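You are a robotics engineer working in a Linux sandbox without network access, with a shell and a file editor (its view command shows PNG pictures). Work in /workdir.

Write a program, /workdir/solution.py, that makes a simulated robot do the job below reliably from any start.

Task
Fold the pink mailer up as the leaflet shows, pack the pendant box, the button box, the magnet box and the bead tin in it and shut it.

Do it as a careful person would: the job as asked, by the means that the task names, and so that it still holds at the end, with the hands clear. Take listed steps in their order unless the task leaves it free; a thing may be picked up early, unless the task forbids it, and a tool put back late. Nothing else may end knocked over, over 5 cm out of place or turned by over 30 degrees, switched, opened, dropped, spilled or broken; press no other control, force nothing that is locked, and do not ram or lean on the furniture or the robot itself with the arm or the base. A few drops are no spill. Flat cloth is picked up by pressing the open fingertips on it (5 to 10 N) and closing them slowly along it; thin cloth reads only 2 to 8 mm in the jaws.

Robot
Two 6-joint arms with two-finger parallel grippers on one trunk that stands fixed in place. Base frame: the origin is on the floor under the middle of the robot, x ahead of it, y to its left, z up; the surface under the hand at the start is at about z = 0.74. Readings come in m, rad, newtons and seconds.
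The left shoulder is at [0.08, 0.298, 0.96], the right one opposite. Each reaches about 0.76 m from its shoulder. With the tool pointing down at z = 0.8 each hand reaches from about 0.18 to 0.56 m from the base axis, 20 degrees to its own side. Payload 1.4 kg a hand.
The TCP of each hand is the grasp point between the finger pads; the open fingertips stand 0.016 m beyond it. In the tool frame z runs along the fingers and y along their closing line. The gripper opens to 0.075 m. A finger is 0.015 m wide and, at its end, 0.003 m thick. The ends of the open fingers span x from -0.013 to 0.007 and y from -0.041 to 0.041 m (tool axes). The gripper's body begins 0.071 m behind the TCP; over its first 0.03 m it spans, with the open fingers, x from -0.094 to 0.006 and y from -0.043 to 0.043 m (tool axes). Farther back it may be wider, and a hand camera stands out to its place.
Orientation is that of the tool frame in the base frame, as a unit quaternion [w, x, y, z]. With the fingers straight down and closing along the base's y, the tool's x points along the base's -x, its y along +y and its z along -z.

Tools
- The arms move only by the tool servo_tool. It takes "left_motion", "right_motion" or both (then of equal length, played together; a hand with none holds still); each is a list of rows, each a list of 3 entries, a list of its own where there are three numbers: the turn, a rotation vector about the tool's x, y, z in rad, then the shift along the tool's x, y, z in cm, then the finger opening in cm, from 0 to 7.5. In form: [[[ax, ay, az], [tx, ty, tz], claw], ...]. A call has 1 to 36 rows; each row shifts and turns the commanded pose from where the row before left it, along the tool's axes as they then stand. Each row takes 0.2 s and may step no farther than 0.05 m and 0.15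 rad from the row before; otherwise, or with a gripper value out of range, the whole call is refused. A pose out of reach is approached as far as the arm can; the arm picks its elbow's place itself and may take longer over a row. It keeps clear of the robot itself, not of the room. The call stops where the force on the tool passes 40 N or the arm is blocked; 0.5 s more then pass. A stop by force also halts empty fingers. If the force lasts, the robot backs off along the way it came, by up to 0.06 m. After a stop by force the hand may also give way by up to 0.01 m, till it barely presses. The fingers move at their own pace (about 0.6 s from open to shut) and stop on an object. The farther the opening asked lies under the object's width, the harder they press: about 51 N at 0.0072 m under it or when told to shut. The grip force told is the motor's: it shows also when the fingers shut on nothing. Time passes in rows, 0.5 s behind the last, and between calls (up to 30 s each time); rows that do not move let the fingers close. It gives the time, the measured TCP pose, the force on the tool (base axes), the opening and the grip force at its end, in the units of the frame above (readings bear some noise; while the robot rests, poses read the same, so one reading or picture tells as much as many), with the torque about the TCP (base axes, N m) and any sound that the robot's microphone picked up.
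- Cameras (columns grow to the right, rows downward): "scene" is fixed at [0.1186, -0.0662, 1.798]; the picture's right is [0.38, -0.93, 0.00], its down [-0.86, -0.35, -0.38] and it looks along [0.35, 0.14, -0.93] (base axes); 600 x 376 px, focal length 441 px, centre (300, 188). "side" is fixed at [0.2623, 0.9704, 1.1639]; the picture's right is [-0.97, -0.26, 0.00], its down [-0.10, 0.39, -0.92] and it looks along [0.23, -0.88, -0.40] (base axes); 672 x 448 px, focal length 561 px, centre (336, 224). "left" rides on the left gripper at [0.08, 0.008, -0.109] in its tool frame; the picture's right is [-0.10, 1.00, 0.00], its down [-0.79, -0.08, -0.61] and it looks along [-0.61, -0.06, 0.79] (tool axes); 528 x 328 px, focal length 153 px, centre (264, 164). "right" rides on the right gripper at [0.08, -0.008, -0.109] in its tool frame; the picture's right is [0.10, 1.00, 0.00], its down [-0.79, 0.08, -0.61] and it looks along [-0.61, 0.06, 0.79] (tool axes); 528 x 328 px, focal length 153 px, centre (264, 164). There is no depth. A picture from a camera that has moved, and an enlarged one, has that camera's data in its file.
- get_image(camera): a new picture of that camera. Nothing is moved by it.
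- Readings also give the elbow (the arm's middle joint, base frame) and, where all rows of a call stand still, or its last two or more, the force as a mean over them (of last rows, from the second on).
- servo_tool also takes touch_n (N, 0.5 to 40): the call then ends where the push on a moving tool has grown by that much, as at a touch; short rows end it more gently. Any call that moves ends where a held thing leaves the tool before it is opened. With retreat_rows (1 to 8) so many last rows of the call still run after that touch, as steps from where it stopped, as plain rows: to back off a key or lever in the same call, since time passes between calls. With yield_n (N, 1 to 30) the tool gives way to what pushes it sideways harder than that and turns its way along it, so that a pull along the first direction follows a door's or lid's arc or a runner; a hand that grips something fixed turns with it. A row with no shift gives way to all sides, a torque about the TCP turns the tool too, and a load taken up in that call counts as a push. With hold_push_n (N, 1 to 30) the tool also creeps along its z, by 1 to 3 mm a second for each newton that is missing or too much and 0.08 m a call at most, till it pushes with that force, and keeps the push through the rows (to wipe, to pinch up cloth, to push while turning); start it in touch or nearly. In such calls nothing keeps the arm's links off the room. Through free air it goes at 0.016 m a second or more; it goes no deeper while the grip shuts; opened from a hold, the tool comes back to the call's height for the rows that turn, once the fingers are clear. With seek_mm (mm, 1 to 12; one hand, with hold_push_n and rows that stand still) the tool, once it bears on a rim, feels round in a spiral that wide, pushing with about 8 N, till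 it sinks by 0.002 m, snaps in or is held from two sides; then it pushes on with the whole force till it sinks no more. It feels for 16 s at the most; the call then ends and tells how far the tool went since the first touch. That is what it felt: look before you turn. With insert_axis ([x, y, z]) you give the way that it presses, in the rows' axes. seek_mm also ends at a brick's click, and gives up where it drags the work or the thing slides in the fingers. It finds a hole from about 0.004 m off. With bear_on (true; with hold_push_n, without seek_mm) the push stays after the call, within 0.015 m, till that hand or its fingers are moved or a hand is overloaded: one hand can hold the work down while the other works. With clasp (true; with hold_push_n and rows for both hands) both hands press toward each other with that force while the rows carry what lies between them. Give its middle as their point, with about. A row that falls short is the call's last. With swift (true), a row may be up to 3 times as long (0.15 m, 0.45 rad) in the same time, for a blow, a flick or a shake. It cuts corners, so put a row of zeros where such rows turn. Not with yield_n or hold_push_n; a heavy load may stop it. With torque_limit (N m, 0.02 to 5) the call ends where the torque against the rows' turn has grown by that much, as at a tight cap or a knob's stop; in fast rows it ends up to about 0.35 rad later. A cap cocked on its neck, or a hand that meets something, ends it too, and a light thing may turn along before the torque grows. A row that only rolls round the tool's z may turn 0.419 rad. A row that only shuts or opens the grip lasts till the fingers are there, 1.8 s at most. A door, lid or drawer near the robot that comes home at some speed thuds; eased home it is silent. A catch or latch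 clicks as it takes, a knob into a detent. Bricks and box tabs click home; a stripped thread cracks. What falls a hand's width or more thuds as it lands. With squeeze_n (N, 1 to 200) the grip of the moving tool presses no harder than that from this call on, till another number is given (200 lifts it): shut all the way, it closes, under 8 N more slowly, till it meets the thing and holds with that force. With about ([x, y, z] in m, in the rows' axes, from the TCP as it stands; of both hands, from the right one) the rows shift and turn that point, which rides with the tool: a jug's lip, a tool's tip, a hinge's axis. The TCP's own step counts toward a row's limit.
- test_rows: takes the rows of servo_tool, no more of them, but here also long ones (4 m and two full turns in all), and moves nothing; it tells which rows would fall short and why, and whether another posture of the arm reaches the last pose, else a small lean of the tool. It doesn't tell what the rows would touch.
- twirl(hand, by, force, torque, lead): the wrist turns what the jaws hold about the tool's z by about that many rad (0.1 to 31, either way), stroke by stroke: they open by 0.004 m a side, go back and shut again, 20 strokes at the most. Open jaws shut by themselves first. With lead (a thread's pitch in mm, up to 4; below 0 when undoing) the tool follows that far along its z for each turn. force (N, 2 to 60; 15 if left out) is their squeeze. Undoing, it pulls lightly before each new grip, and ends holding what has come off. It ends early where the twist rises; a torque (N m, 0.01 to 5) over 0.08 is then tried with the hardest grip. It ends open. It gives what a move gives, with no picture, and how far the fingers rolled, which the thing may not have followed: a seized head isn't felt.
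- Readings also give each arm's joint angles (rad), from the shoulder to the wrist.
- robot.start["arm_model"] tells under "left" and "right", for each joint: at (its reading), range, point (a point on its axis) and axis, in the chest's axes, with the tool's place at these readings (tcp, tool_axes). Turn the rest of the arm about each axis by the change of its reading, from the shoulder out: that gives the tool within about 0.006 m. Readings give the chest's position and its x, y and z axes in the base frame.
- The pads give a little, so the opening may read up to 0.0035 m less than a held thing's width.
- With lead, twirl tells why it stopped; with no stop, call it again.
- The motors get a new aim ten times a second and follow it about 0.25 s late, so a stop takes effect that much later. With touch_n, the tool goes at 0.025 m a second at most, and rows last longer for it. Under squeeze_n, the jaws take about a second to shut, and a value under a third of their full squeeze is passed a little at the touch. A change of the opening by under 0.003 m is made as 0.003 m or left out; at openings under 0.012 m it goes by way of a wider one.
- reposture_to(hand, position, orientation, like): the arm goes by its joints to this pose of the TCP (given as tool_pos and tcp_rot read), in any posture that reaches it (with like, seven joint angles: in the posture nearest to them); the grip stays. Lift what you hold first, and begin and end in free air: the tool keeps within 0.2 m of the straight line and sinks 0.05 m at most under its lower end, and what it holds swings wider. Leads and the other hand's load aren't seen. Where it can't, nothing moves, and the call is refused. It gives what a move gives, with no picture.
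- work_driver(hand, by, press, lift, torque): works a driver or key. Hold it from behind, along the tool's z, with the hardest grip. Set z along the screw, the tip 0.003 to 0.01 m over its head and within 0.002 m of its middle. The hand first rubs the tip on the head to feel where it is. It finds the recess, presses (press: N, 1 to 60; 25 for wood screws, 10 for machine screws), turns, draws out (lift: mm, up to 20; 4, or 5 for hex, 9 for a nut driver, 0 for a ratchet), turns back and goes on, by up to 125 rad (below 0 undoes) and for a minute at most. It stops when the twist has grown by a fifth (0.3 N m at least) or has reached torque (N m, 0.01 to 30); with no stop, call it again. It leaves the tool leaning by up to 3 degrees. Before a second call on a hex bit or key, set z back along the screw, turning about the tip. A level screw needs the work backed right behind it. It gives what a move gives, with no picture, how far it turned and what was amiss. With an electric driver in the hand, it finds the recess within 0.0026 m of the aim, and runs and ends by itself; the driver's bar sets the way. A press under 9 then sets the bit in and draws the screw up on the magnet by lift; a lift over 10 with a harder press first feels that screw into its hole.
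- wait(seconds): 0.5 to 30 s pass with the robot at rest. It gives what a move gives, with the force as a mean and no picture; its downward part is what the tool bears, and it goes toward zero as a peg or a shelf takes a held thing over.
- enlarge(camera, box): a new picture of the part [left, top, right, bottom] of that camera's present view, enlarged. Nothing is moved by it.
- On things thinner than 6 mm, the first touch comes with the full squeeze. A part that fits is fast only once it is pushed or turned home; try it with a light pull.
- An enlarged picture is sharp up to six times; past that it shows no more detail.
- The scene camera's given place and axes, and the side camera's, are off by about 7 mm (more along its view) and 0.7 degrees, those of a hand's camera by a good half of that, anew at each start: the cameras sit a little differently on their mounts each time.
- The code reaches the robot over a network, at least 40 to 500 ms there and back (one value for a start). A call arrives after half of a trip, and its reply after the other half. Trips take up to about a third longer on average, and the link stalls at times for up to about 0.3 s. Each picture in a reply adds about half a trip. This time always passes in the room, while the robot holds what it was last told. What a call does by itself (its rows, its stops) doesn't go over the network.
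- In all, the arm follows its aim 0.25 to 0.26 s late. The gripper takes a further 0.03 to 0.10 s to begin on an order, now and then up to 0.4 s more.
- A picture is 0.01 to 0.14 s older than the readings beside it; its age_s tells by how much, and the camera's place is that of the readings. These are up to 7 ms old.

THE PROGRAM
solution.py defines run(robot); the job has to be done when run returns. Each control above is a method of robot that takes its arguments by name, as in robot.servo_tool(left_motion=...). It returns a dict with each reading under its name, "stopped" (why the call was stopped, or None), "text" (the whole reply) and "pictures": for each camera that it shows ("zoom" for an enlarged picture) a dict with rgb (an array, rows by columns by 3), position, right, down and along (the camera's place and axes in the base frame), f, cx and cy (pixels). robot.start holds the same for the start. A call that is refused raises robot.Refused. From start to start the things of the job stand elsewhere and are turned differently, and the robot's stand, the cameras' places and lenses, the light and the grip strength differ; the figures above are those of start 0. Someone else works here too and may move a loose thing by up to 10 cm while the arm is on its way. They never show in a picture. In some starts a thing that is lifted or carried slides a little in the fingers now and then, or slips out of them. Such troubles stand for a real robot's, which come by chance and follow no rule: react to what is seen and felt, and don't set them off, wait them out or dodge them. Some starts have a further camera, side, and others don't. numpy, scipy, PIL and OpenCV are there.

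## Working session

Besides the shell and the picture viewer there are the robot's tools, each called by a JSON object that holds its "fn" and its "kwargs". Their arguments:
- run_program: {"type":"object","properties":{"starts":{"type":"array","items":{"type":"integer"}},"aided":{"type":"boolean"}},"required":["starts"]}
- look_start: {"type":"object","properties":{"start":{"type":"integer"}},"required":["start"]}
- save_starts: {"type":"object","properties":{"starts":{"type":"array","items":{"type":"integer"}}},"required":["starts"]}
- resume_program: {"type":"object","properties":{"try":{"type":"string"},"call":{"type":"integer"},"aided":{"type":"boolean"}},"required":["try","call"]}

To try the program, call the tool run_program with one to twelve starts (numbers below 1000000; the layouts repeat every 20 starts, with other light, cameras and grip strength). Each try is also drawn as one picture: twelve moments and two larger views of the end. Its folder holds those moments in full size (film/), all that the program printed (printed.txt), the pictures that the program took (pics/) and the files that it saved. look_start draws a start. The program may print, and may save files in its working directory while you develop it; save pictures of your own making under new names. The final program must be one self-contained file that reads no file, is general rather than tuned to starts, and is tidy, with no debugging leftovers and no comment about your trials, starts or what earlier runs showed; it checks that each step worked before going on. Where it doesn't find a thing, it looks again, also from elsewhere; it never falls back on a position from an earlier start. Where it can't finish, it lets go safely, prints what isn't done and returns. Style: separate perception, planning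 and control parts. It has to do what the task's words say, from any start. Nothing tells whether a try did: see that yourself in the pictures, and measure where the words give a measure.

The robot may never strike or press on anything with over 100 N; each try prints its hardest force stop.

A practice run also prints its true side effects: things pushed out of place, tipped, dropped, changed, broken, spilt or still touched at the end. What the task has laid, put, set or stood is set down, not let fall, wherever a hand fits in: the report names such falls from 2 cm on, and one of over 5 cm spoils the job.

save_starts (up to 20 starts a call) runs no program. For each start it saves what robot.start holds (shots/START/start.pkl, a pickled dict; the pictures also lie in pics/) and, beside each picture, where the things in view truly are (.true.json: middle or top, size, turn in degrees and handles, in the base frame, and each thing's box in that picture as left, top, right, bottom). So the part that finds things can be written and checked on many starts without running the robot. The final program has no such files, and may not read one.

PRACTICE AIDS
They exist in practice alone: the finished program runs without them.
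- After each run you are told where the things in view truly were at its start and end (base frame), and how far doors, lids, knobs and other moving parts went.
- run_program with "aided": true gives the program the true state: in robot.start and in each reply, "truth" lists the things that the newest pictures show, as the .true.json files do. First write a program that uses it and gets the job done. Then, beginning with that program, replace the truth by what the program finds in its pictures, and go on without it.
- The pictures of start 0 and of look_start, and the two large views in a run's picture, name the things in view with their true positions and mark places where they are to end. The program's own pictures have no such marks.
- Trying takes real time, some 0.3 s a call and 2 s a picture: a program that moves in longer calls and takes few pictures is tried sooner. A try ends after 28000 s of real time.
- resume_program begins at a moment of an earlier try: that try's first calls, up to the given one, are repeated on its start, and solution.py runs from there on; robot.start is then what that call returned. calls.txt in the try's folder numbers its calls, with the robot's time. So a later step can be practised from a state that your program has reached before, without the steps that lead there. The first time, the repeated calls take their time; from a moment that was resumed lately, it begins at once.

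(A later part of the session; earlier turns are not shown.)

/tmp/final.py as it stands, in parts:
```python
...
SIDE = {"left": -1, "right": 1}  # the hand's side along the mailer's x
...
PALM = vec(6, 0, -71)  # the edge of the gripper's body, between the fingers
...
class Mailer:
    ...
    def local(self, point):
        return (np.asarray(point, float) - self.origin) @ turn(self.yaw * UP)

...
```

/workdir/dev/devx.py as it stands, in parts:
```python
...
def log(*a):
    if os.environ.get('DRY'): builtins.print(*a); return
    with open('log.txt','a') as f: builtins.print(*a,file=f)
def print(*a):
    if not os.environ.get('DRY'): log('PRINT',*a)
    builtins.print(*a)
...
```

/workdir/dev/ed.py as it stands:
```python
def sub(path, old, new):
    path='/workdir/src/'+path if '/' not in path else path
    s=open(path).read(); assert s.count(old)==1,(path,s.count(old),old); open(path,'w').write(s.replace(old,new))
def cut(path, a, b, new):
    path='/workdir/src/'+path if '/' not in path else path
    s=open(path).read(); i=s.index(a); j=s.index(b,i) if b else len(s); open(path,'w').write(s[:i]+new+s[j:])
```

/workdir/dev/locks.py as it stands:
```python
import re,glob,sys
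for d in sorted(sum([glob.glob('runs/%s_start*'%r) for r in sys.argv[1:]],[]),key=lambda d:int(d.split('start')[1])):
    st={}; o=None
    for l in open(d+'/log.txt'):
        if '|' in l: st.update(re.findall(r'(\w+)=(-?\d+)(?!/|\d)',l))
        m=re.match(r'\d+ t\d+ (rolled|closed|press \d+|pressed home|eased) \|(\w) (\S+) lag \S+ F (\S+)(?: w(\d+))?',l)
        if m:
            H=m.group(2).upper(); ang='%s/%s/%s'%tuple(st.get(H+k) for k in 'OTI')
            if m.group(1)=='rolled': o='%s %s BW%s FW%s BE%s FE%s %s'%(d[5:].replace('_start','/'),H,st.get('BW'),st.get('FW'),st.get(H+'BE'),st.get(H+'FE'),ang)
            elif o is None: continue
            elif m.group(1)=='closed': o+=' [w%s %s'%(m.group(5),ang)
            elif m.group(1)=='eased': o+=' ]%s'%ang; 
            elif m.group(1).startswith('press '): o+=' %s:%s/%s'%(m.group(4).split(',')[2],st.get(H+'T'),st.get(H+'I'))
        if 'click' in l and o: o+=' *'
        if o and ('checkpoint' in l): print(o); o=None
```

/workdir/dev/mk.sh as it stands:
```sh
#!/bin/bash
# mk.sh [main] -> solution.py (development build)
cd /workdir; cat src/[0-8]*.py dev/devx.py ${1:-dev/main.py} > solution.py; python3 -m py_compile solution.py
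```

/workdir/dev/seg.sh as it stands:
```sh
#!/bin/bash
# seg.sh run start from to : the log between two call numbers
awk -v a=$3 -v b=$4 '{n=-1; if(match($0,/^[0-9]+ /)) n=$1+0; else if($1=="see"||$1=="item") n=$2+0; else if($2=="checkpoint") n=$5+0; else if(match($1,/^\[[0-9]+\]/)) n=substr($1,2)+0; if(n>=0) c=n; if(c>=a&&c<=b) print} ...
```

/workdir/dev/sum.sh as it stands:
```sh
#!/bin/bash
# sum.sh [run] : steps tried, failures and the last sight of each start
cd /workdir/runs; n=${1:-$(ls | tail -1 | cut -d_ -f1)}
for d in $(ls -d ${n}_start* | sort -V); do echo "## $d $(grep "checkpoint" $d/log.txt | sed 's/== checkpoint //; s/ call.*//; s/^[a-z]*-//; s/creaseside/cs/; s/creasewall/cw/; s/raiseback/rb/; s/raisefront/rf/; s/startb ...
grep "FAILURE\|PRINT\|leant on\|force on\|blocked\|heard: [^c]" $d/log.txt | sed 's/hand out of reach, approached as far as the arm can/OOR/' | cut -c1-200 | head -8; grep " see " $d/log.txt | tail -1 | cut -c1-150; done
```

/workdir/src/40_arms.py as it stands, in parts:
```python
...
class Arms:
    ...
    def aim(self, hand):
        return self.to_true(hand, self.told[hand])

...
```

```bash
cd /workdir && dev/sum.sh 071 && python3 dev/locks.py 071 | cut -c1-260; cat src/60_fold.py
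```

```text
## 071_start13 place cs108 cw132 rb152 tb170 cw180 cs199 rf219 sbe237 fe255 fe268 co283 rbw293 lk299 sbe329 fe349 fe360 co374 lk384 pack fw495 fw505 ft517 sl529 end 
   see 548 (409,3,-89.3) sc 0.92 miss [0.1 0.2] 0.7 LID=90/92
## 071_start17 place cs92 cw116 rb138 tb156 cw166 cs186 rf206 sbe224 fe243 fe255 co268 rbw278 lk284 sbe304 fe324 fe335 co350 lk360 pack fw574 fw584 ft596 sl609 end 
   see 628 (419,-1,-89.6) sc 0.93 miss [-1.4 -1. ] 0.3 LID=91/92
## 071_start18 place cs131 cw155 rb176 tb194 cw204 cs224 rf243 sbe261 fe280 fe292 co307 rbw317 lk323 sbe362 fe381 fe393 co407 lk417 pack fw527 fw537 ft549 sl561 end 
   see 580 (404,-0,-90.3) sc 0.92 miss [1.8 1.1] -0.2 LID=92/92
## 071_start19 place cs147 cw171 rb193 tb211 cw221 cs241 rf261 sbe279 fe297 fe309 co323 rbw333 lk339 sbe368 fe387 fe399 co413 lk423 
PRINT Drawing back: the tab of the right wall did not click home
   [465] stopped in row 4 (right hand): the force on the tool passed its limit at 47 N (the readings are from after the stop); the commanded pose is now the measured one
FAILURE Failure('lost sight of the mailer') [('stages', 2185), ('<lambda>', 2071), ('build_side', 1912), ('look', 1293)]
   see 507 (442,-174,-114.4) sc 0.09 miss [107.2 -31.5] 25.8 FW=79/91 BW=102/85 LO=90/45 LT=90/-4 RFE=140/89 RBE=-60/89 RO=23/50 RI=129/73
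## 071_start22 place cs129 cw151 rb173 tb191 cw201 cs220 rf239 sbe257 fe276 fe288 co303 rbw313 lk319 sbe348 fe368 fe381 co395 lk405 pack fw581 fw591 ft603 sl615 end 
   see 634 (412,-3,-90.3) sc 0.92 miss [ 0.2 -0.4] 0.1 LID=90/92 RW=88/94
## 071_start23 place cs108 cw130 rb152 tb170 cw180 cs200 rf220 sbe238 fe256 fe268 co281 rbw291 lk297 sbe325 fe344 fe356 co370 lk380 pack fw488 fw498 ft510 sl522 end 
   see 541 (412,2,-90.2) sc 0.86 miss [ 0.9 -1.3] -0.0 LID=90/92
## 071_start41 place cs110 cw134 rb156 tb174 cw184 cs204 rf224 sbe242 fe261 fe273 co287 rbw297 lk303 sbe333 fe352 fe364 co379 lk389 pack fw499 fw509 ft521 sl533 end 
   see 552 (414,0,-89.6) sc 0.88 miss [ 1.9 -1. ] -0.5 LID=87/92 RT=90/81 RI=90/98
## 071_start44 place cs133 cw157 rb179 tb197 cw207 cs227 rf247 sbe265 fe283 fe294 co309 rbw319 lk325 sbe348 fe368 fe379 co393 lk403 pack fw526 fw536 ft548 sl561 end 
   see 580 (412,-3,-88.5) sc 0.94 miss [-1.3 -1.6] -0.0 LID=90/92
071/13 L BW86 FW88 BE90 FE89 90/46/126 [w12 90/56/121 19:65/115 27:67/115 28:70/110 28:70/110 34:72/108 ]90/67/110 [w12 90/67/113 * 17:82/99 ]90/90/89
071/13 R BW88 FW91 BE90 FE90 90/45/126 [w12 90/56/122 22:72/108 * 25:82/99 ]90/91/89
071/17 L BW85 FW88 BE90 FE89 89/45/126 [w13 89/55/122 18:64/116 21:70/110 * 22:83/98 ]89/90/90
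071/17 R BW87 FW91 BE91 FE90 90/50/124 [w11 90/58/121 23:75/105 28:75/105 28:75/105 31:75/105 36:75/105 ]90/72/107 [w12 90/72/110 * 18:80/100 ]90/91/89
071/18 L BW89 FW88 BE90 FE89 90/46/126 [w12 90/56/121 25:63/117 27:71/109 28:71/109 31:71/109 34:71/109 ]90/64/112 [w10 90/62/118 25:62/118 28:62/118 28:64/116 32:64/116 38:66/114 ]90/66/112 [w9 90/66/112 * 23:80/100 ]90/90/89
071/18 R BW89 FW91 BE90 FE90 90/47/125 [w12 90/55/122 21:61/118 29:66/114 28:66/114 28:72/108 * 28:90/91 ]90/94/86
071/19 L BW88 FW88 BE91 FE90 90/45/126 [w13 90/55/122 19:65/115 24:69/111 28:71/109 28:71/109 28:76/104 ]90/72/108 [w12 90/70/110 15:78/102 * 20:81/99 ]90/90/90
071/22 L BW87 FW88 BE90 FE90 90/44/127 [w13 90/53/123 19:62/118 22:67/113 28:67/113 28:70/110 28:70/110 ]90/62/112 [w12 90/62/118 15:76/104 * 21:90/91 ]90/93/87
071/22 R BW89 FW91 BE90 FE90 90/45/126 [w13 90/54/122 17:68/112 24:74/107 26:76/105 * 27:81/100 ]90/91/89
071/23 L BW88 FW88 BE92 FE90 90/45/126 [w11 90/58/121 23:66/114 28:66/114 29:68/112 29:68/112 31:68/112 ]90/63/112 [w13 90/63/116 * 18:82/98 ]90/91/88
071/23 R BW88 FW91 BE91 FE90 90/47/125 [w12 90/56/121 18:65/115 25:75/106 * 27:82/99 ]90/91/89
071/41 L BW86 FW88 BE90 FE90 90/49/125 [w11 90/57/121 24:65/115 29:65/115 30:65/115 33:67/113 ]90/65/111 [w13 90/67/113 * 21:90/90 ]90/94/86
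071/41 R BW88 FW91 BE90 FE90 90/45/126 [w13 90/55/122 26:58/120 28:62/118 27:64/116 32:64/116 28:79/101 * ]90/82/97
071/44 L BW88 FW89 BE91 FE91 90/49/124 [w10 90/57/122 22:63/117 25:63/117 28:65/115 30:65/115 * 28:85/95 ]90/94/86
071/44 R BW88 FW91 BE92 FE91 90/49/124 [w12 90/56/122 22:63/117 24:63/117 28:63/117 31:63/117 30:63/117 ]90/59/115 [w13 90/61/118 20:79/101 * 24:84/96 ]90/91/88


BACK_PLACE, FRONT_PLACE = 345.0, 445.0  # how far ahead the blank lies while that wall is raised


class Folding(Packing):
    """Steps 1 to 5 of the leaflet."""

    def crease_side(self, hand, push=8.0, w=50.0):
        """Lifts the flat inner wall by the friction of one finger's pad against its edge, and so creases its fold."""
        arms, s, radius, edge = self.arms, SIDE[hand], 77.5, INNER_EDGE - 4
        finger, y = -s, -22 * s
        if hand == "left":
            self.place_blank()
            self.pin("right", 20, 22, 16, 0, (-4, 0, -26))
        else:
            self.bring_to(FRONT_PLACE)
            self.pin("left", -15, -12, 18, 20, (4, 0, -26))

        def at(out, up, inward=0.0, upward=0.0, lean=10.0):
            forward = np.interp(up, (45, 70), (0, 16)) if hand == "right" else 0  # clear of the raised lid
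            pose = self.box.tool((s * out, y, up), (-s * tan(lean), tan(forward), -1), FRONTWARD, w, finger)
            return self.exerting(hand, pose, (-s * inward, 0, upward), finger)

        arms.go(hand, at(INNER_EDGE + 10, 100), at(INNER_EDGE + 10, 10))
        table = 0.0
        for _ in range(4):
            arms.go(hand, at(INNER_EDGE + 9, table), at(INNER_EDGE + 9, table, 0, -7), speed=50)
            table += (arms.force(hand)[2] - 8) / 3
            say(self, "table %.1f" % table, (hand, finger))
            if arms.force(hand)[2] > 5:
                break
        arms.go(hand, at(INNER_EDGE + 7, table, 2, -2), at(edge, table, 3, -3), at(edge, table, push, -4), speed=50)
        say(self, "edge", (hand, finger))

        def lifted(a):
            """From 40 degrees on, the finger may slip down behind the wall."""
            along, across = np.interp(a, (0, 15, 35, 45, 60, 95), (push, 14, 14, 8, 3, 0)), 1.8 * min(1, a / 20)
            r = np.interp(a, (38, 55, 95), (radius, 73, 70))
            return at(edge - radius + r * cos(a) + np.interp(a, (40, 95), (0, 7)), table + r * sin(a),
                      along * cos(a) + across * sin(a), across * cos(a) - along * sin(a), np.interp(a, (0, 25, 36, 55, 95), (10, 2, 2, 20, 24)))

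        arms.go(hand, at(edge, table, push, -2), *[lifted(a) for a in (2, 5, 10, 20, 30)], speed=70)
        say(self, "lift 30", (hand, finger))
        if np.linalg.norm(arms.force(hand)) < 5:
            raise Failure("the finger slipped off the edge of the %s wall" % hand)
        for a in (42, 52, 62, 72, 80, 88, 95):
            arms.go(hand, lifted(a - 5), lifted(a), speed=60)
            say(self, "lift %d" % a, (hand, finger))
            if s * self.box.local(arms.tip(hand, finger))[0] < 184 and np.linalg.norm(arms.force(hand)) > 4:
                break  # still on the edge, and so the wall is upright sooner
        arms.wait(2)
        say(self, "creased", (hand, finger))
        arms.go(hand, at(225, 70, lean=24), at(245, 85, lean=22), at(255, 130, lean=20))
        self.lift_off(OTHER[hand])
        self.box.folds[hand + " inner"] = 38

    def carry(self, x):
        """Moves the blank by the left hand's hold on its inner wall."""
        self.box = in_place(self.box, x)
        self.arms.go("left", on_handle(self.box), speed=100)
        self.arms.settle("left", on_handle(self.box), rounds=1)
        say(self, "carried", "left")

    def bring_to(self, x):
        if not is_near(self.box, in_place(self.box, x), 20, 6):
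            self.grip("left", on_handle(self.box))
            self.carry(x)
            self.let_go("left")
            self.look()

    def crease_wall(self, wall):
        self.grip("left", on_handle(self.box))
        self.carry(FRONT_PLACE if wall == "front" else self.first_place().origin[0])
        self.crease_by_ear(wall, 66)
        if wall == "back":
            self.carry(BACK_PLACE)
        self.let_go("left")

    def crease_by_ear(self, wall, goal, bend=45.0, slope=17.0):
        """The left hand lifts the blank, so that the right one can pinch an ear and turn the wall up by it."""
        arms, box = self.arms, self.box
        ready = offset(box, on_ear(box, wall, 0, bend, 50, 6), (6, 0, 0))
        aside = offset(box, ready, (50, 0, 8))
        arms.move({"left": [on_handle(box), on_handle(box, 0, slope)], "right": [shifted(aside, 110 * UP), shifted(aside, 60 * UP)]})
        tipped(self, slope)
        arms.go("right", aside, ready, speed=100)
        say(self, "astride", "left", "right")
        moving(self, wall)
        tipped(self, 0)
        arms.move({"left": [on_handle(box)], "right": [on_ear(box, wall, 0, bend, 50, 2)]}, speed=120)
        self.busy.add("right")
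        arms.go("right", *[on_ear(box, wall, 0, bend, w, 2) for w in (40, 30, 20, 10)], on_ear(box, wall, 0, bend), squeeze_n=FULL_SQUEEZE)
        arms.wait(0.5)
        self.check_grip("right")
        say(self, "ear held", "left", "right")
        arms.go("right", *[shifted(on_ear(box, wall, a, bend), -UP) for a in np.linspace(0, goal, 9)[1:]], speed=100)
        arms.wait(3)
        say(self, wall + " creased", "left", "right")
        rest = (goal - 15) * 0.62
        arms.go("right", on_ear(box, wall, rest + 15, bend), on_ear(box, wall, rest + 4, bend - 12), speed=100)
        self.let_go("right", depth=38)
        box.folds.update({wall: rest - 3, f"right {wall} ear": 0.7 * (bend - 15)})
        moving(self)

    def overfold(self, wall, pose_at, goal, force):
        """The right hand presses a wall down toward the base, harder while it stands too high, till the fold has taken a set."""
        arms, side = self.arms, 1 if wall == "back" else -1
        pressing = self.exerting("right", pose_at(goal), force * vec(0, -0.3 * side, -1))
        arms.go("right", self.exerting("right", pose_at(141), force / 2 * vec(0, -0.5 * side, -1)), pressing, speed=40)
        for _ in range(6):
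            high = height_over_wall(self.box, wall, goal, arms.tip("right")) - 4.5
            say(self, "high %.0f" % high, "right")
            arms.go("right", shifted(pressing, -np.clip(1.5 * high, -4, 10) * UP), speed=40)
        arms.wait(2)
        say(self, "dwelt", "right", "left")

    def lean_lid(self, hand, goal, way):
        """Turns the upright back wall to an angle by a wing of its lid: forward (way 1) or back (way -1)."""
        arms, box, s = self.arms, self.box, SIDE[hand]
        ready = against_wing(box, hand, box.folds["back"] - 10 * way, way)
        arms.go(hand, offset(box, ready, (s * 60, 0, 10)), ready)
        moving(self, "back")
        arms.go(hand, against_wing(box, hand, goal, way), speed=60)
        say(self, "leant", hand)
        arms.go(hand, ready, offset(box, ready, (s * 60, 0, 10)))
        box.folds["back"] = min(goal, 91)
        moving(self)

    def raise_back(self):
        self.bring_to(BACK_PLACE)
        arms, box, start = self.arms, self.box, self.box.folds["back"]

        def at(a):
            return behind_back_wall(box, a)

        self.pin("left", -145, 0, 28)
        under = at(start - 8)
        arms.go("right", offset(box, under, (150, -60, 50)), offset(box, under, (120, 0, 0)), under)
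        moving(self, "back")
        angles = [start + 5] + [a for a in (45, 60, 70, 80, 90, 100, 110, 118, 125, 132) if a > start + 10]
        arms.go("right", *[self.exerting("right", at(a), np.interp(a, (100, 132), (1.3, 4)) * vec(0, -sin(a), cos(a))) for a in angles], speed=120)
        say(self, "back 132", "right")
        self.overfold("back", at, 154, 11)
        arms.go("right", *[at(a) for a in (132, 125, 118, 105, 90, 75)], offset(box, at(75), (170, 0, 0)))
        box.folds.update({"back": 91, "left back ear": -22, "right back ear": -22})
        moving(self)
        self.lift_off("left")

    def tilt_back(self):
        """Leans the lid back, out of the wrists' way."""
        self.pin("left", -145, 0, 28)
        self.lean_lid("right", 81, -1)
        self.lift_off("left")

    def raise_front(self):
        self.bring_to(FRONT_PLACE)
        arms, box, start = self.arms, self.box, self.box.folds["front"]

        def at(a):
            return before_front_wall(box, a)

        self.pin("left", -145, 0, 28)
        arms.go("right", offset(box, at(start), (0, -10, 100)), offset(box, at(start), (0, -18, 25)), offset(box, at(start), (0, -14, 0)))
        moving(self, "front")
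        angles = [start] + [a for a in (45, 58, 70, 80, 90, 105, 120, 132) if a > start + 5]
        arms.go("right", *[self.exerting("right", at(a), 4 * vec(0, sin(a), cos(a))) for a in angles], speed=80)
        say(self, "front 132", "right")
        self.overfold("front", at, 155, 10)
        arms.go("right", *[at(a) for a in (130, 110, 90, 75)], offset(box, at(75), (0, -10, 80)))
        box.folds.update({"front": 87, "left front ear": -12, "right front ear": -8})
        moving(self)
        self.lift_off("left")

    def push_round(self, hand, pose_at, start, goal, dwell):
        """Takes a fingertip along an arc against a fold, harder if it lags, and stays at its end while the fold takes a set."""
        arms, force = self.arms, 2.0
        angles = np.linspace(start, goal, 2 + int(abs(goal - start) / 26))

        def along(a):
            return unit(fingertip(pose_at(a + 1)) - fingertip(pose_at(a)))

        self.track()
        for first, last in zip(angles, angles[1:]):
            arms.go(hand, *[loaded(hand, pose_at(a), force * along(a)) for a in ((first + last) / 2, last)], speed=70)
            self.track()
            force = np.clip(force + 0.15 * (fingertip(pose_at(last)) - arms.tip(hand)) @ along(last), 1, 6)
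            say(self, "pushed to %d f%.1f" % (last, force), hand)
        arms.settle(hand, pose_at(goal))
        arms.wait(dwell)
        say(self, "dwelt", hand, OTHER[hand])

    def start_back_ear(self, hand, goal=105.0):
        self.hold(OTHER[hand])
        arms, box, s = self.arms, self.box, SIDE[hand]
        start = box.folds[hand + " back ear"] - 8
        behind = under_wing(box, hand, start, 22)
        arms.go(hand, offset(box, behind, (s * 65, 0, 100)), offset(box, behind, (s * 60, 0, 20)), behind)
        moving(self, hand + " back ear")
        self.push_round(hand, lambda a: under_wing(box, hand, a), start, goal, 2)
        clear = under_wing(box, hand, 45, 12)
        arms.go(hand, under_wing(box, hand, 75), clear, offset(box, clear, (s * 45, 0, 25)), offset(box, clear, (s * 60, -20, 80)))
        box.folds[hand + " back ear"] = 56
        moving(self)

    def fold_ear(self, hand, wall):
        self.hold(OTHER[hand])
        arms, box, ear = self.arms, self.box, f"{hand} {wall} ear"
        start = box.folds[ear]
        goal = (167 if wall == "back" else 150) + (4 if start > 72 else 0)
        ready = outside_ear(box, hand, wall, min(start, 80), 13)
        arms.go(hand, offset(box, backed(ready, 80), (0, 0, 30)), backed(ready, 70), ready)
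        moving(self, ear)
        self.push_round(hand, lambda a: outside_ear(box, hand, wall, a), start, goal, 4)
        clear = outside_ear(box, hand, wall, 85, 10)
        arms.go(hand, *[outside_ear(box, hand, wall, a) for a in (130, 110, 95)], clear, backed(clear, 80), speed=120)
        box.folds[ear] = 93
        moving(self)

    def right_back_wall(self, hand):
        self.hold(OTHER[hand])
        self.lean_lid(hand, 88, 1)

    def crease_outer(self, hand, goal=78.0):
        """Turns the outer wall up by the creased inner one."""
        self.hold(OTHER[hand])
        arms, box, s = self.arms, self.box, SIDE[hand]
        fold = box.folds[hand + " top"] + box.folds[hand + " inner"]
        self.grip(hand, on_inner(box, hand, box.folds[hand + " outer"], max(fold, 30)))
        moving(self, hand + " outer")
        angles = np.linspace(0, goal, 8)[1:]
        self.against_hold(hand, [on_inner(box, hand, a, 34 - a / 6) for a in angles], [1.5 * vec(-s * sin(a), 0, cos(a)) for a in angles], speed=120)
        arms.wait(3)
        say(self, "outer creased", hand, OTHER[hand])
        self.against_hold(hand, [on_inner(box, hand, a, 34 - a / 6) for a in (66, 55, 44)], (0, 0, 0), speed=120)
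        self.let_go(hand, depth=35)
        say(self, "let go", hand)
        box.folds.update(with_side(box, hand, 37, 32).folds)
        moving(self)

    def roll_side(self, hand):
        """Raises the outer wall, turns the inner one over the ears, and squeezes the two together."""
        arms, box, s = self.arms, self.box, SIDE[hand]
        ready = offset(box, scooping(box, hand, 42), (s * 100, 0, 0))
        arms.go(hand, offset(box, ready, (0, 0, 60)), ready)
        moving(self, hand + " outer")
        self.against_hold(hand, [scooping(box, hand, 42)], (-s * 1.5, 0, 0), -s, speed=100)
        say(self, "scoop", (hand, -s), OTHER[hand])
        self.against_hold(hand, [scooping(box, hand, a) for a in (52, 62, 72, 81, 90)], [(-s * f, 0, 0) for f in (2, 2.5, 3, 3.5, 4)], -s, speed=70)
        say(self, "scooped", (hand, -s), OTHER[hand])
        self.track()
        self.against_hold(hand, [squeezing(box, hand, fold) for fold in (95, 105, 120, 135, 150, 160)], (-s * 3, 0, 0), -s, speed=70)
        self.track()
        self.against_hold(hand, [over_side_wall(box, hand, w, z) for w, z in ((26, 27), (16, 24))], (-s * 1, 0, 0), speed=60)
        self.track()
        say(self, "rolled", hand, OTHER[hand])
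        moving(self)

    def lock_side(self, hand):
        """Squeezes the rolled wall lightly, which brings its tab over the slot, and presses it down with the palm."""
        self.hold(OTHER[hand])
        arms, box = self.arms, self.box

        def pressing(force, roll, w=0.0):
            return loaded(hand, over_side_wall(box, hand, w, 9, roll), -force * UP, point=PALM)

        arms.heard = ""
        if box.folds[hand + " outer"] < 80:
            self.roll_side(hand)
        else:
            arms.go(hand, backed(over_side_wall(box, hand, 50, 30), 80), over_side_wall(box, hand, 50, 30))
        self.busy.add(hand)
        for squeeze, roll in ((3, 5), (3, 7), (6, 3)):
            arms.go(hand, over_side_wall(box, hand, 16, 18, roll), speed=40)
            arms.go(hand, over_side_wall(box, hand, 0, 18, roll), squeeze_n=squeeze, may_stop=True)
            arms.wait(0.5)
            say(self, "closed", hand, OTHER[hand])
            for force in (2, 8, 14, 19, 23):
                stopped = arms.go(hand, pressing(force, roll), speed=40, may_stop=True)
                say(self, "press %s" % force, hand)
                if stopped or "click" in arms.heard or arms.force(hand)[2] > 32:
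                    break
            if "click" in arms.heard:
                arms.go(hand, pressing(force, 0, 12), pressing(22, 0, 12), speed=40, may_stop=True)
                arms.wait(3)
                say(self, "pressed home", hand)
            arms.go(hand, pressing(0, 0), over_side_wall(box, hand, 16, 13), speed=80, squeeze_n=FULL_SQUEEZE)
            arms.go(hand, over_side_wall(box, hand, 16, 22), speed=40)
            say(self, "eased", hand)
            if "click" in arms.heard:
                box.folds.update({name: 90.0 for name in side_panels(hand)})
                self.locked += side_panels(hand)
                return
        raise Failure("the tab of the %s wall did not click home" % hand)

    def raise_walls(self):
        """The front and back walls. The inner walls are creased first, since the hands hold the blank by them."""
        self.achieve("left inner", 25, 20, self.crease_side, "left")
        self.achieve("back", 20, 18, self.crease_wall, "back")
        self.achieve("back", 87, 80, self.raise_back)
        if self.box.folds["back"] > 85:
            self.attempt(self.tilt_back)
            self.look("back")
        self.achieve("front", 20, 18, self.crease_wall, "front")
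        self.achieve("right inner", 25, 20, self.crease_side, "right")
        self.achieve("front", 80, 76, self.raise_front)

    def fold_ears(self, hand):
        self.achieve(hand + " back ear", 35, 30, self.start_back_ear, hand)
        self.achieve(hand + " back ear", 88, 75, self.fold_ear, hand, "back")
        self.achieve(hand + " front ear", 84, 75, self.fold_ear, hand, "front")

    def build_side(self, hand):
        for _ in range(3):
            self.achieve(hand + " outer", 28, 24, self.crease_outer, hand)
            if not self.locked:
                self.achieve("back", 85, 78, self.right_back_wall, hand)
            if self.attempt(self.lock_side, hand):
                self.let_go(hand, depth=55)
                self.look()
                return
            self.box.folds.update({hand + " outer": 51, hand + " top": 38, hand + " inner": 71})
            self.look(hand + " outer", hand + " inner")
        raise Failure("could not lock the %s wall" % hand)
```

```bash
cd /workdir; dev/seg.sh 071 19 421 470 230; cat dev/locks.py
```

```text
   see 423 (436,0,-91.8) sc 0.75 miss [-0.3 -0.1] 0.2 RFE=92/157 RO=36/0
== lockside423
425 t744 scoop |r 125,-12,41 lag -1,1,-2 F 1,2,0 w61 |l -78,13,38 lag 5,1,2 F 0,0,-1 w9 | RT=3 RO=78 RFE=91 RI=46
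426 t747 scooped |r 79,8,63 lag -7,-4,1 F 6,-2,2 w67 |l -78,13,38 lag 15,3,5 F -5,0,1 w9 |box 1,3,5 +3 t3 | RT=10 RI=78 RO=90
428 t750 rolled |r 74,19,31 lag 3,-4,-6 F 1,-3,6 w17 |l -80,13,38 lag 7,1,2 F 1,2,-1 w9 |box -2,3,2 +2 t0 | RI=126 RBE=90 RT=44
   [429] stopped in row 1 (right hand): the held thing left the tool
432 t756 closed |r 78,16,21 lag 7,-3,-3 F 1,-2,2 w14 |l -79,13,37 lag 0,0,0 F 0,0,0 w9 |box 0,1,2 +1 t0 | RI=122 RT=54
433 t758 press 2 |r 80,17,18 lag 7,-6,-11 F 4,-10,24 w9 |box -1,1,1 +2 t0 | RI=120 RT=59
434 t759 press 8 |r 80,16,17 lag 11,-11,-14 F 5,-8,27 w9 |box -1,2,1 +2 t0 | 
435 t761 press 14 |r 82,14,13 lag 12,-15,-15 F 1,-3,29 w9 |box -1,2,1 +2 t0 | 
436 t762 press 19 |r 82,13,12 lag 15,-19,-18 F 4,-7,32 w9 |box -1,2,1 +2 t0 | 
437 t763 press 23 |r 83,12,11 lag 17,-22,-20 F 5,-9,34 w9 |box -1,2,1 +2 t0 | 
439 t767 eased |r 78,15,22 lag 2,-2,0 F 0,-1,-1 w17 |box 1,0,2 +1 t0 | RT=54
442 t771 closed |r 78,17,21 lag 10,-4,-2 F 2,-2,6 w10 |l -81,13,37 lag 2,0,0 F -1,1,1 w9 |box -2,1,2 +1 t0 | RT=60
443 t772 press 2 |r 78,16,18 lag 12,-5,-10 F 7,-11,22 w10 |box -3,2,1 +2 t0 | RI=119
444 t773 press 8 |r 78,16,17 lag 15,-11,-14 F 2,-5,30 w10 |box -3,2,1 +2 t0 | 
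445 t774 press 14 |r 80,13,13 lag 16,-13,-15 F 1,-3,30 w10 |box -3,2,2 +2 t0 | 
446 t775 press 19 |r 80,12,11 lag 18,-17,-17 F 4,-3,32 w10 |box -3,2,2 +2 t0 | 
448 t778 eased |r 76,16,22 lag 3,-3,0 F -1,-1,-1 w16 |box 0,0,2 +1 t0 | RI=116
451 t782 closed |r 79,15,20 lag 4,-2,-2 F 1,-2,5 w9 |l -80,13,38 lag 1,0,-1 F 0,1,0 w9 |box 0,0,2 +1 t0 | RI=118
452 t784 press 2 |r 80,14,18 lag 5,-4,-10 F -1,-2,24 w9 |box -1,0,2 +1 t0 | RT=63
453 t786 press 8 |r 81,14,16 lag 8,-9,-13 F 0,-4,29 w9 |box -1,0,2 +1 t0 | RI=110 RT=70
454 t787 press 14 |r 82,12,13 lag 11,-13,-15 F 0,-4,30 w9 |box -1,0,2 +1 t0 | 
455 t788 press 19 |r 83,10,10 lag 13,-17,-17 F 0,-3,30 w9 |box -1,0,2 +1 t0 | 
456 t789 press 23 |r 83,10,10 lag 16,-21,-20 F 1,-3,35 w9 |box -1,0,2 +1 t0 | 
458 t792 eased |r 77,15,22 lag 2,-2,0 F -1,0,0 w16 |box 1,-1,2 +1 t0 | RT=64
PRINT Drawing back: the tab of the right wall did not click home
   [465] stopped in row 4 (right hand): the force on the tool passed its limit at 47 N (the readings are from after the stop)
   [466] stopped in row 7 (left hand): the held thing left the tool
import re,glob,sys
for d in sorted(sum([glob.glob('runs/%s_start*'%r) for r in sys.argv[1:]],[]),key=lambda d:int(d.split('start')[1])):
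    st={}; o=None
    for l in open(d+'/log.txt'):
        if '|' in l: st.update(re.findall(r'(\w+)=(-?\d+)(?!/|\d)',l))
        m=re.match(r'\d+ t\d+ (rolled|closed|press \d+|pressed home|eased) \|(\w) (\S+) lag \S+ F (\S+)(?: w(\d+))?',l)
        if m:
            H=m.group(2).upper(); ang='%s/%s/%s'%tuple(st.get(H+k) for k in 'OTI')
            if m.group(1)=='rolled': o='%s %s BW%s FW%s BE%s FE%s %s'%(d[5:].replace('_start','/'),H,st.get('BW'),st.get('FW'),st.get(H+'BE'),st.get(H+'FE'),ang)
            elif o is None: continue
            elif m.group(1)=='closed': o+=' [w%s %s'%(m.group(5),ang)
            elif m.group(1)=='eased': o+=' ]%s'%ang; 
            elif m.group(1).startswith('press '): o+=' %s:%s/%s'%(m.group(4).split(',')[2],st.get(H+'T'),st.get(H+'I'))
        if 'click' in l and o: o+=' *'
        if o and ('checkpoint' in l): print(o); o=None
```

View /workdir/runs/071_start19/film.png

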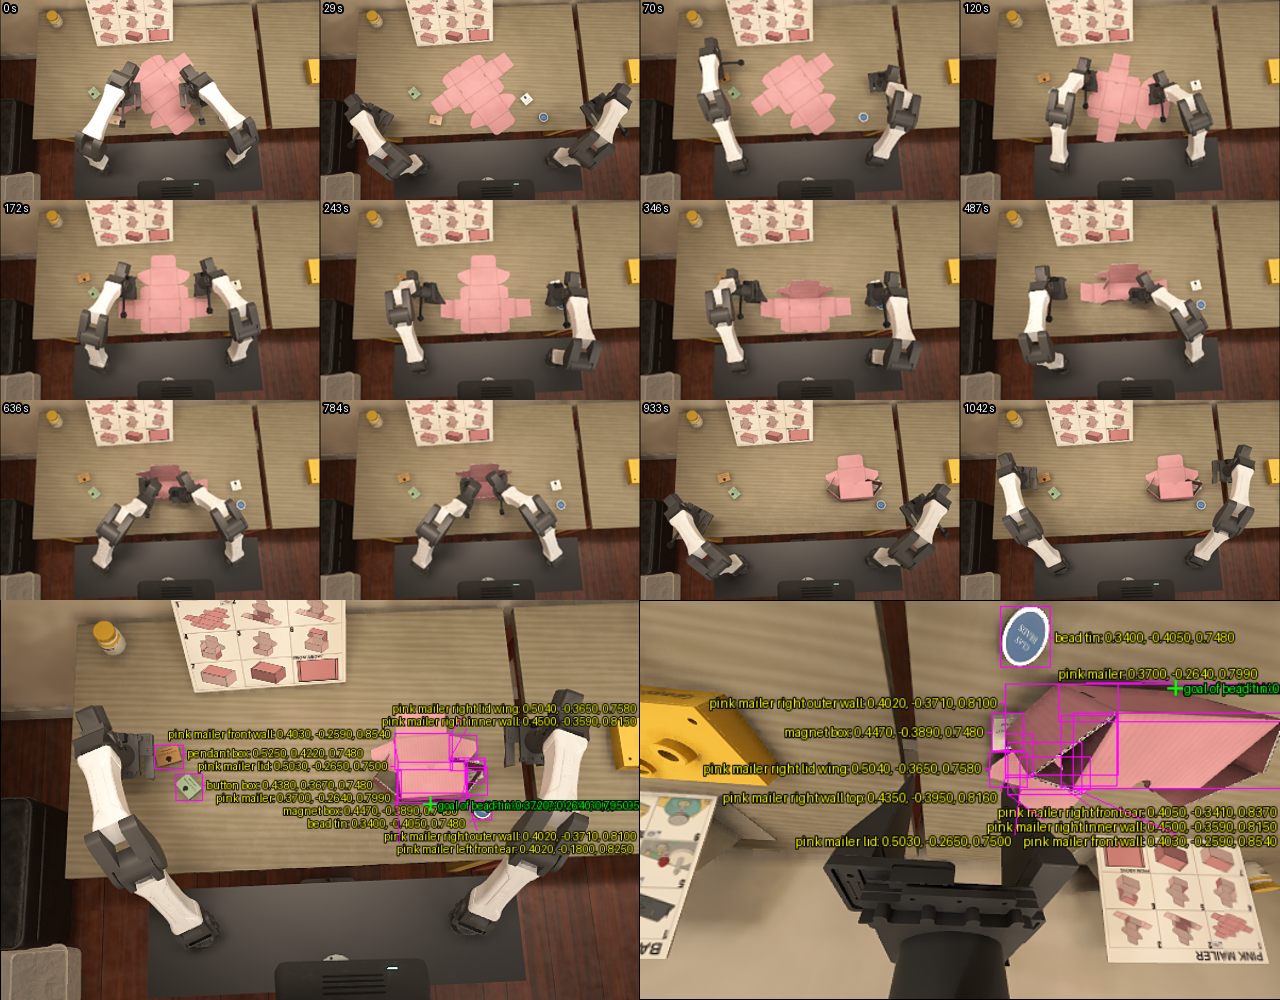

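```bash
cd /workdir && cat > dev/locks2.py <<'EOF'
import re,glob,sys
for d in sorted(sum([glob.glob('runs/%s_start*'%r) for r in sys.argv[1:]],[])):
    st={}; o=None
    for l in open(d+'/log.txt'):
        if '|' in l: st.update(re.findall(r'(\w+)=(-?\d+)(?!/|\d)',l))
        m=re.match(r'\d+ t\d+ (rolled|closed|press \d+|pressed home|eased) \|(\w) (\S+) lag (\S+) F (\S+)(?: w(\d+))?',l)
        if m:
            H=m.group(2).upper(); T=int(st.get(H+'T')); S=T+int(st.get(H+'I'))
            sg=-1 if H=='L' else 1
            F=[int(v) for v in m.group(5).split(',')]; p=[int(v) for v in m.group(3).split(',')]
            if m.group(1)=='closed': o='%s %s w%s %d|'%(d[5:].replace('_start','/'),H,m.group(6),T); n=0
            elif o is None: continue
            elif m.group(1)=='eased': print(o); o=None
            elif m.group(1).startswith('press '):
                n+=1
                if n<=3: o+=' w%s x%d z%d F%d,%d,%d T%d%s;'%(m.group(6),sg*p[0],p[2],sg*F[0],F[1],F[2],T,'' if abs(S-180)<2 else '/%d'%S)
        if 'click' in l and o: o+=' *'
EOF
python3 dev/locks2.py 071; sed -n '/^def say/,/^def /p' dev/devx.py; grep -n "PALM\|def loaded" -A0 src/*.py; sed -n '/^def loaded/,/^def /p' src/10_geometry.py; sed -n '/^def gripper_solids/,/^def /p' src/10_geometry.py
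```

```text
071/13 L w12 56| w10 x79 z18 F0,-7,19 T65; w9 x79 z17 F0,-6,27 T67/182; w9 x81 z13 F-1,-4,28 T70;
071/13 L w12 67| * w12 x80 z16 F0,-5,17 T82;
071/13 R w12 56| w10 x80 z18 F0,-6,22 T72; * w10 x80 z17 F-2,-6,25 T82;
071/17 L w13 55| w10 x81 z19 F-1,-3,18 T64; w10 x82 z18 F0,-5,21 T70; * w10 x82 z16 F-1,-2,22 T83;
071/17 R w11 58| w9 x81 z17 F3,-6,23 T75; w9 x82 z16 F0,-4,28 T75; w9 x84 z12 F0,-3,28 T75;
071/17 R w12 72| * w12 x84 z17 F0,-4,18 T80;
071/18 L w12 56| w10 x79 z18 F0,-8,25 T63; w9 x80 z16 F1,-6,27 T71; w9 x82 z12 F1,-4,28 T71;
071/18 L w10 62| w10 x79 z18 F1,-5,25 T62; w10 x80 z15 F1,-5,28 T62; w10 x82 z12 F1,-2,28 T64;
071/18 L w9 66| * w10 x80 z16 F0,-9,23 T80;
071/18 R w12 55| w12 x82 z19 F1,-6,21 T61; w12 x83 z18 F0,-7,29 T66; w12 x84 z15 F-1,-4,28 T66; *
071/19 L w13 55| w10 x81 z18 F0,-8,19 T65; w10 x81 z17 F-1,-3,24 T69; w10 x82 z15 F-1,-6,28 T71;
071/19 L w12 70| w12 x83 z17 F-2,-4,15 T78; * w10 x81 z16 F0,-2,20 T81;
071/19 R w14 54| w9 x80 z18 F4,-10,24 T59; w9 x80 z17 F5,-8,27 T59; w9 x82 z13 F1,-3,29 T59;
071/19 R w10 60| w10 x78 z18 F7,-11,22 T60; w10 x78 z17 F2,-5,30 T60; w10 x80 z13 F1,-3,30 T60;
071/19 R w9 60| w9 x80 z18 F-1,-2,24 T63; w9 x81 z16 F0,-4,29 T70; w9 x82 z13 F0,-4,30 T70;
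071/22 L w13 53| w10 x80 z18 F1,-6,19 T62; w10 x80 z17 F2,-8,22 T67; w10 x81 z15 F-1,-4,28 T67;
071/22 L w12 62| w12 x84 z17 F1,-6,15 T76; * w12 x84 z15 F0,-7,21 T90;
071/22 R w13 54| w10 x81 z18 F0,-6,17 T68; w10 x81 z16 F0,-7,24 T74; w10 x81 z15 F0,-5,26 T76; *
071/23 L w11 58| w10 x80 z19 F3,-8,23 T66; w10 x80 z18 F2,-3,28 T66; w9 x81 z15 F1,-3,29 T68;
071/23 L w13 63| * w12 x83 z18 F2,-5,18 T82;
071/23 R w12 56| w9 x79 z18 F1,-6,18 T65; w10 x80 z16 F-1,-5,25 T75; * w10 x80 z14 F-1,-7,27 T82;
071/41 L w11 57| w9 x79 z18 F2,-6,24 T65; w9 x80 z16 F0,-4,29 T65; w9 x82 z12 F-1,-4,30 T65;
071/41 L w13 67| * w13 x82 z16 F2,-9,21 T90;
071/41 R w13 55| w12 x80 z19 F1,-6,26 T58/178; w11 x81 z17 F1,-7,28 T62; w11 x82 z13 F1,-5,27 T64; *
071/44 L w10 57| w10 x82 z17 F0,-4,22 T63; w10 x82 z16 F0,-5,25 T63; w10 x83 z13 F0,-4,28 T65; *
071/44 R w12 56| w10 x80 z17 F5,-8,22 T63; w10 x80 z17 F1,-5,24 T63; w10 x80 z14 F2,-4,28 T63;
071/44 R w13 61| w13 x84 z16 F0,-9,20 T79; * w12 x84 z15 F-2,-5,24 T84;
def say(job,tag,*hands):
    if os.environ.get('DRY'): return
    s=job.arms.robot; a=job.arms; o='%d t%.0f %s'%(s.n,a.reading['time'],tag); b=job.box; M=b.frame()[:3,:3]
    I=lambda v:','.join('%d'%x for x in np.round(v))
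    for h in hands:
        f=0
        if isinstance(h,tuple): h,f=h
        p=a.pose(h); o+=' |%s %s lag %s F %s'%(h[0],I(b.local(fingertip(p,f))),I(a.lag(h)@M),I(a.force(h)@M))+(' w%.0f'%p.w if p.w>2 else '')
    m=truth(s)
    if m:
        d=b.local(m[0]); dy=wrap(m[1]-b.yaw)
        if np.abs(d[:2]).max()>1.5 or abs(dy)>.6 or m[2]: o+=' |box %s %+.0f t%s'%(I(d),dy,m[2])
    seen=s.__dict__.setdefault('said',{}); ch={n:v for n,v in s.folds().items() if abs(v-seen.get(n,0))>1.5}; seen.update(ch)
    log(o,'|',' '.join('%s=%.0f'%(short(n),v) for n,v in ch.items()))
def seen(eyes,fit,guess=None,doubtful=(),fixed=()):
src/10_geometry.py:92:PALM = vec(6, 0, -71)  # the edge of the gripper's body, between the fingers
--
src/10_geometry.py:163:def loaded(hand, pose, force, finger=0, point=None):
--
src/60_fold.py:265:            return loaded(hand, over_side_wall(box, hand, w, 9, roll), -force * UP, point=PALM)
def loaded(hand, pose, force, finger=0, point=None):
    """What to tell the soft arm, so that it stands at the pose while a fingertip, or a point of the tool, exerts the force."""
    q = joints_for(hand, pose)[0]
    give = jacobian(hand, q, fingertip(pose, finger) if point is None else pose.p + pose.R @ point)[:3].T @ force / STIFFNESS
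    free, told = links(hand, q)[-1], links(hand, q + np.degrees(give))[-1]
    return Pose(pose.p + told[:3, 3] - free[:3, 3], told[:3, :3], pose.w)


# ---- the mailer. Its frame: x along the front wall, y toward the lid, z up.

BOARD = 3.0
FRONT, RIM, SIDE_FOLD, EAR_FOLD, WING_FOLD = 51.5, 128.8, 83.2, 79.8, 72.0
TUCK_FOLD, TOP_FOLD, INNER_FOLD, INNER_EDGE = 228.0, 160.3, 167.1, 241.5
WALL = RIM - FRONT
HUB = vec(0, 47, 0)  # the flat blank needs the least room when it turns about this point

Panel = namedtuple("Panel", "parent fold outward outline")


def make_panels():
```

```bash
cd /workdir && cat dev/main.py; ls runs/071_start{19,18,13,44,41}/ck_*lock*; grep -n "STIFFNESS =" -B1 -A2 src/10_geometry.py; sed -n 85,100p src/10_geometry.py
```

```text
def run(robot):
    job,at=begin(robot)
    tags=['cal','clear','place','walls','lears','lside','rears','rside','pack','flaps','shut']
    stages(job,at,[(t,f) for t,(n,f) in zip(tags,job.steps())]+[('end',None)])
    snap(job,(0,0,60),250)
runs/071_start13/ck_299_lside-lockside299_t425.30.pkl
runs/071_start13/ck_384_rside-lockside384_t560.40.pkl
runs/071_start18/ck_323_lside-lockside323_t518.70.pkl
runs/071_start18/ck_417_rside-lockside417_t680.10.pkl
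runs/071_start19/ck_339_lside-lockside339_t578.70.pkl
runs/071_start19/ck_423_rside-lockside423_t736.70.pkl
runs/071_start41/ck_303_lside-lockside303_t453.30.pkl
runs/071_start41/ck_389_rside-lockside389_t595.30.pkl
runs/071_start44/ck_325_lside-lockside325_t479.20.pkl
runs/071_start44/ck_403_rside-lockside403_t611.10.pkl
96-JOINT_HIGH = vec(147.8, 118, 175, 88, 88, 118)
97:STIFFNESS = vec(180, 350, 240, 14, 16, 9.5) * 1000  # of the joints, N mm per rad
98-
99-
    R = turn(values[3:])
    return rigid(R, pivot - R @ pivot + values[:3])


# ---- the arms

FINGERTIP = vec(2, 0, 16)  # in tool axes, fingers shut
PALM = vec(6, 0, -71)  # the edge of the gripper's body, between the fingers
WRIST = vec(44, 0, 166.3)  # from the wrist's centre to the TCP, in tool axes
TOOL_DOWN = np.diag([-1.0, 1.0, -1.0])
JOINT_LOW = vec(-147.8, -88, 2, -88, -88, -118)
JOINT_HIGH = vec(147.8, 118, 175, 88, 88, 118)
STIFFNESS = vec(180, 350, 240, 14, 16, 9.5) * 1000  # of the joints, N mm per rad


def shoulder(hand):
```

```bash
cd /workdir && sed -n '/^def begin/,/^def say/p' dev/devx.py | head -70; cat dev/stop dev/from
```

```text
def begin(robot):
    s=Spy(robot); t=robot.start['time']
    if t<1: return Job(s),None
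    run=open('/workdir/dev/from').read().split()[0]
    f=min(sorted(glob.glob('/workdir/runs/%s_start%d/ck_*.pkl'%(run,startno()))),key=lambda f:abs(float(f.rsplit('_t',1)[1][:-4])-t))
    st=pickle.load(open(f,'rb')); assert abs(st['time']-t)<8,(st['time'],t)
    if 'left_tool_pos' not in s.start: s.start={**s.start,**robot.wait(seconds=.5)}; st['n']+=1
    job=Job.__new__(Job); a=job.arms=Arms(s); a.errors=st['errors']; a.told={h:Pose(*v) for h,v in st['told'].items()}
    e=job.eyes=Eyes.__new__(Eyes); e.arms=a; e.errors=a.errors; e.doubt=st['doubt']; e.whole={k:revive(View,{**v,'pose':v['pose'] and Pose(*v['pose'])}) for k,v in st['whole'].items()}; job.table=st['table'] and revive(TableMap,st['table']); job.items={k:Item(*v) for k,v in st['items'].items()}
    job.box=Mailer(*st['box']); s.things={**st['things'],**s.things}; s.said=st['said']; s.cams=st['cams']; s.n=st['n']; s.gauge=st['gauge']; job.__dict__.update(st['extra']); job.held=st.get('held') and Pose(*st['held'])
    log('resumed at',st['tag'],st['n']); return job,st['tag']
def stages(job,at,steps):
    att=job.attempt
    def attempt(step,*a):
        checkpoint(job,'%s-%s%d'%(job.stage,step.__name__.replace('_',''),job.arms.robot.n)); return att(step,*a)
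    job.attempt=attempt; at=at and at.split('-')[0]
    names=[n for n,f in steps]; stop=open('/workdir/dev/stop').read().strip() if not os.environ.get('DRY') else ''
    for n,f in steps[names.index(at) if at else 0:]:
        try:
            job.stage=n; checkpoint(job,n)
            if n==stop or f is None: return
            f()
        except Exception as e:
            import traceback; log('FAILURE',repr(e),[(x.name,x.lineno) for x in traceback.extract_tb(e.__traceback__)[-4:]]); return
    checkpoint(job,'end')
def loadsee(f):
    d=pickle.load(open(f,'rb')); V=[]
    for x in d['views']:
        v=View(dict(rgb=x['rgb'],f=x['f'],cx=x['centre'][0],cy=x['centre'][1],right=x['given'][:3,0],down=x['given'][:3,1],along=x['given'][:3,2],position=x['given'][:3,3]/1000),x['name'],x['pose'] and Pose(*x['pose']))
        v.hidden=np.unpackbits(x['hidden'])[:v.hidden.size].reshape(v.hidden.shape); v.camera=v.placed(d['errors']); V.append(v)
    d['views']=V; d['start']=Mailer(*d['start']); return d
def overlay(view,box,scale=1):
    img=np.ascontiguousarray(np.clip(view.rgb,0,255).astype(np.uint8)[...,::-1]); img[view.hidden>0]=img[view.hidden>0]*.6+np.array([60,0,0])
    img=cv2.resize(img,None,fx=scale,fy=scale,interpolation=cv2.INTER_CUBIC)
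    i,px,n,d=pink_borders(view,box)
    if len(i):
        o,w=find_steps(view,px,n,np.clip(2.5*d,2.5,80))
        for p,oo,ww,dd in zip(px,o,w,d): cv2.circle(img,tuple(((p*scale-.5)*16).astype(int)),20,(0,255,0) if ww>.4 and abs(oo)<1.8*np.hypot(.5,.8*dd) else (255,0,0),-1,cv2.LINE_AA,4)
    return img
def loadpic(f):
    import json; from PIL import Image
    d=json.load(open(f[:-4]+'.json')); d['rgb']=np.array(Image.open(f).convert('RGB')); return d
def sheet(ims,cols,out='/workdir/pics/m.png'):
    H=max(i.shape[0] for i in ims); W=max(i.shape[1] for i in ims); ims=[np.pad(i,((0,H-i.shape[0]),(0,W-i.shape[1]),(0,0))) for i in ims]; ims+=[ims[0]*0]*(-len(ims)%cols)
    cv2.imwrite(out,np.vstack([np.hstack(ims[i:i+cols]) for i in range(0,len(ims),cols)]))
end
061
```

```bash
cd /workdir && cat > /tmp/e.py <<'EOF'
import sys; sys.path.insert(0,'dev')
from ed import *
sub('dev/devx.py',"""+(' w%.0f'%p.w if p.w>2 else '')
""","""+(' w%.0f'%p.w if p.w>2 else '')
        if h==hands[0] and re.match('rolled|closed$|press|eased',tag):
            att=lambda R:(lambda Q:'%.1f,%.0f,%.0f'%(np.degrees(np.arctan2(SIDE[h]*Q[0,2],-Q[2,2])),np.degrees(np.arctan2(Q[1,2],-Q[2,2])),np.degrees(np.arctan(SIDE[h]*Q[1,1]/Q[0,1]))))(M.T@R)
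            o+=' att %s told %s palm %s'%(att(p.R),att(a.aim(h).R),I(b.local(p.p+p.R@PALM)))
""")
sub('src/60_fold.py','((3, 5), (3, 7), (6, 3))','((3, 9), (3, 11), (3, 7))')
EOF
python3 /tmp/e.py && dev/mk.sh && echo 071 > dev/from && echo pack > dev/stop
```

```text
(no output)
```

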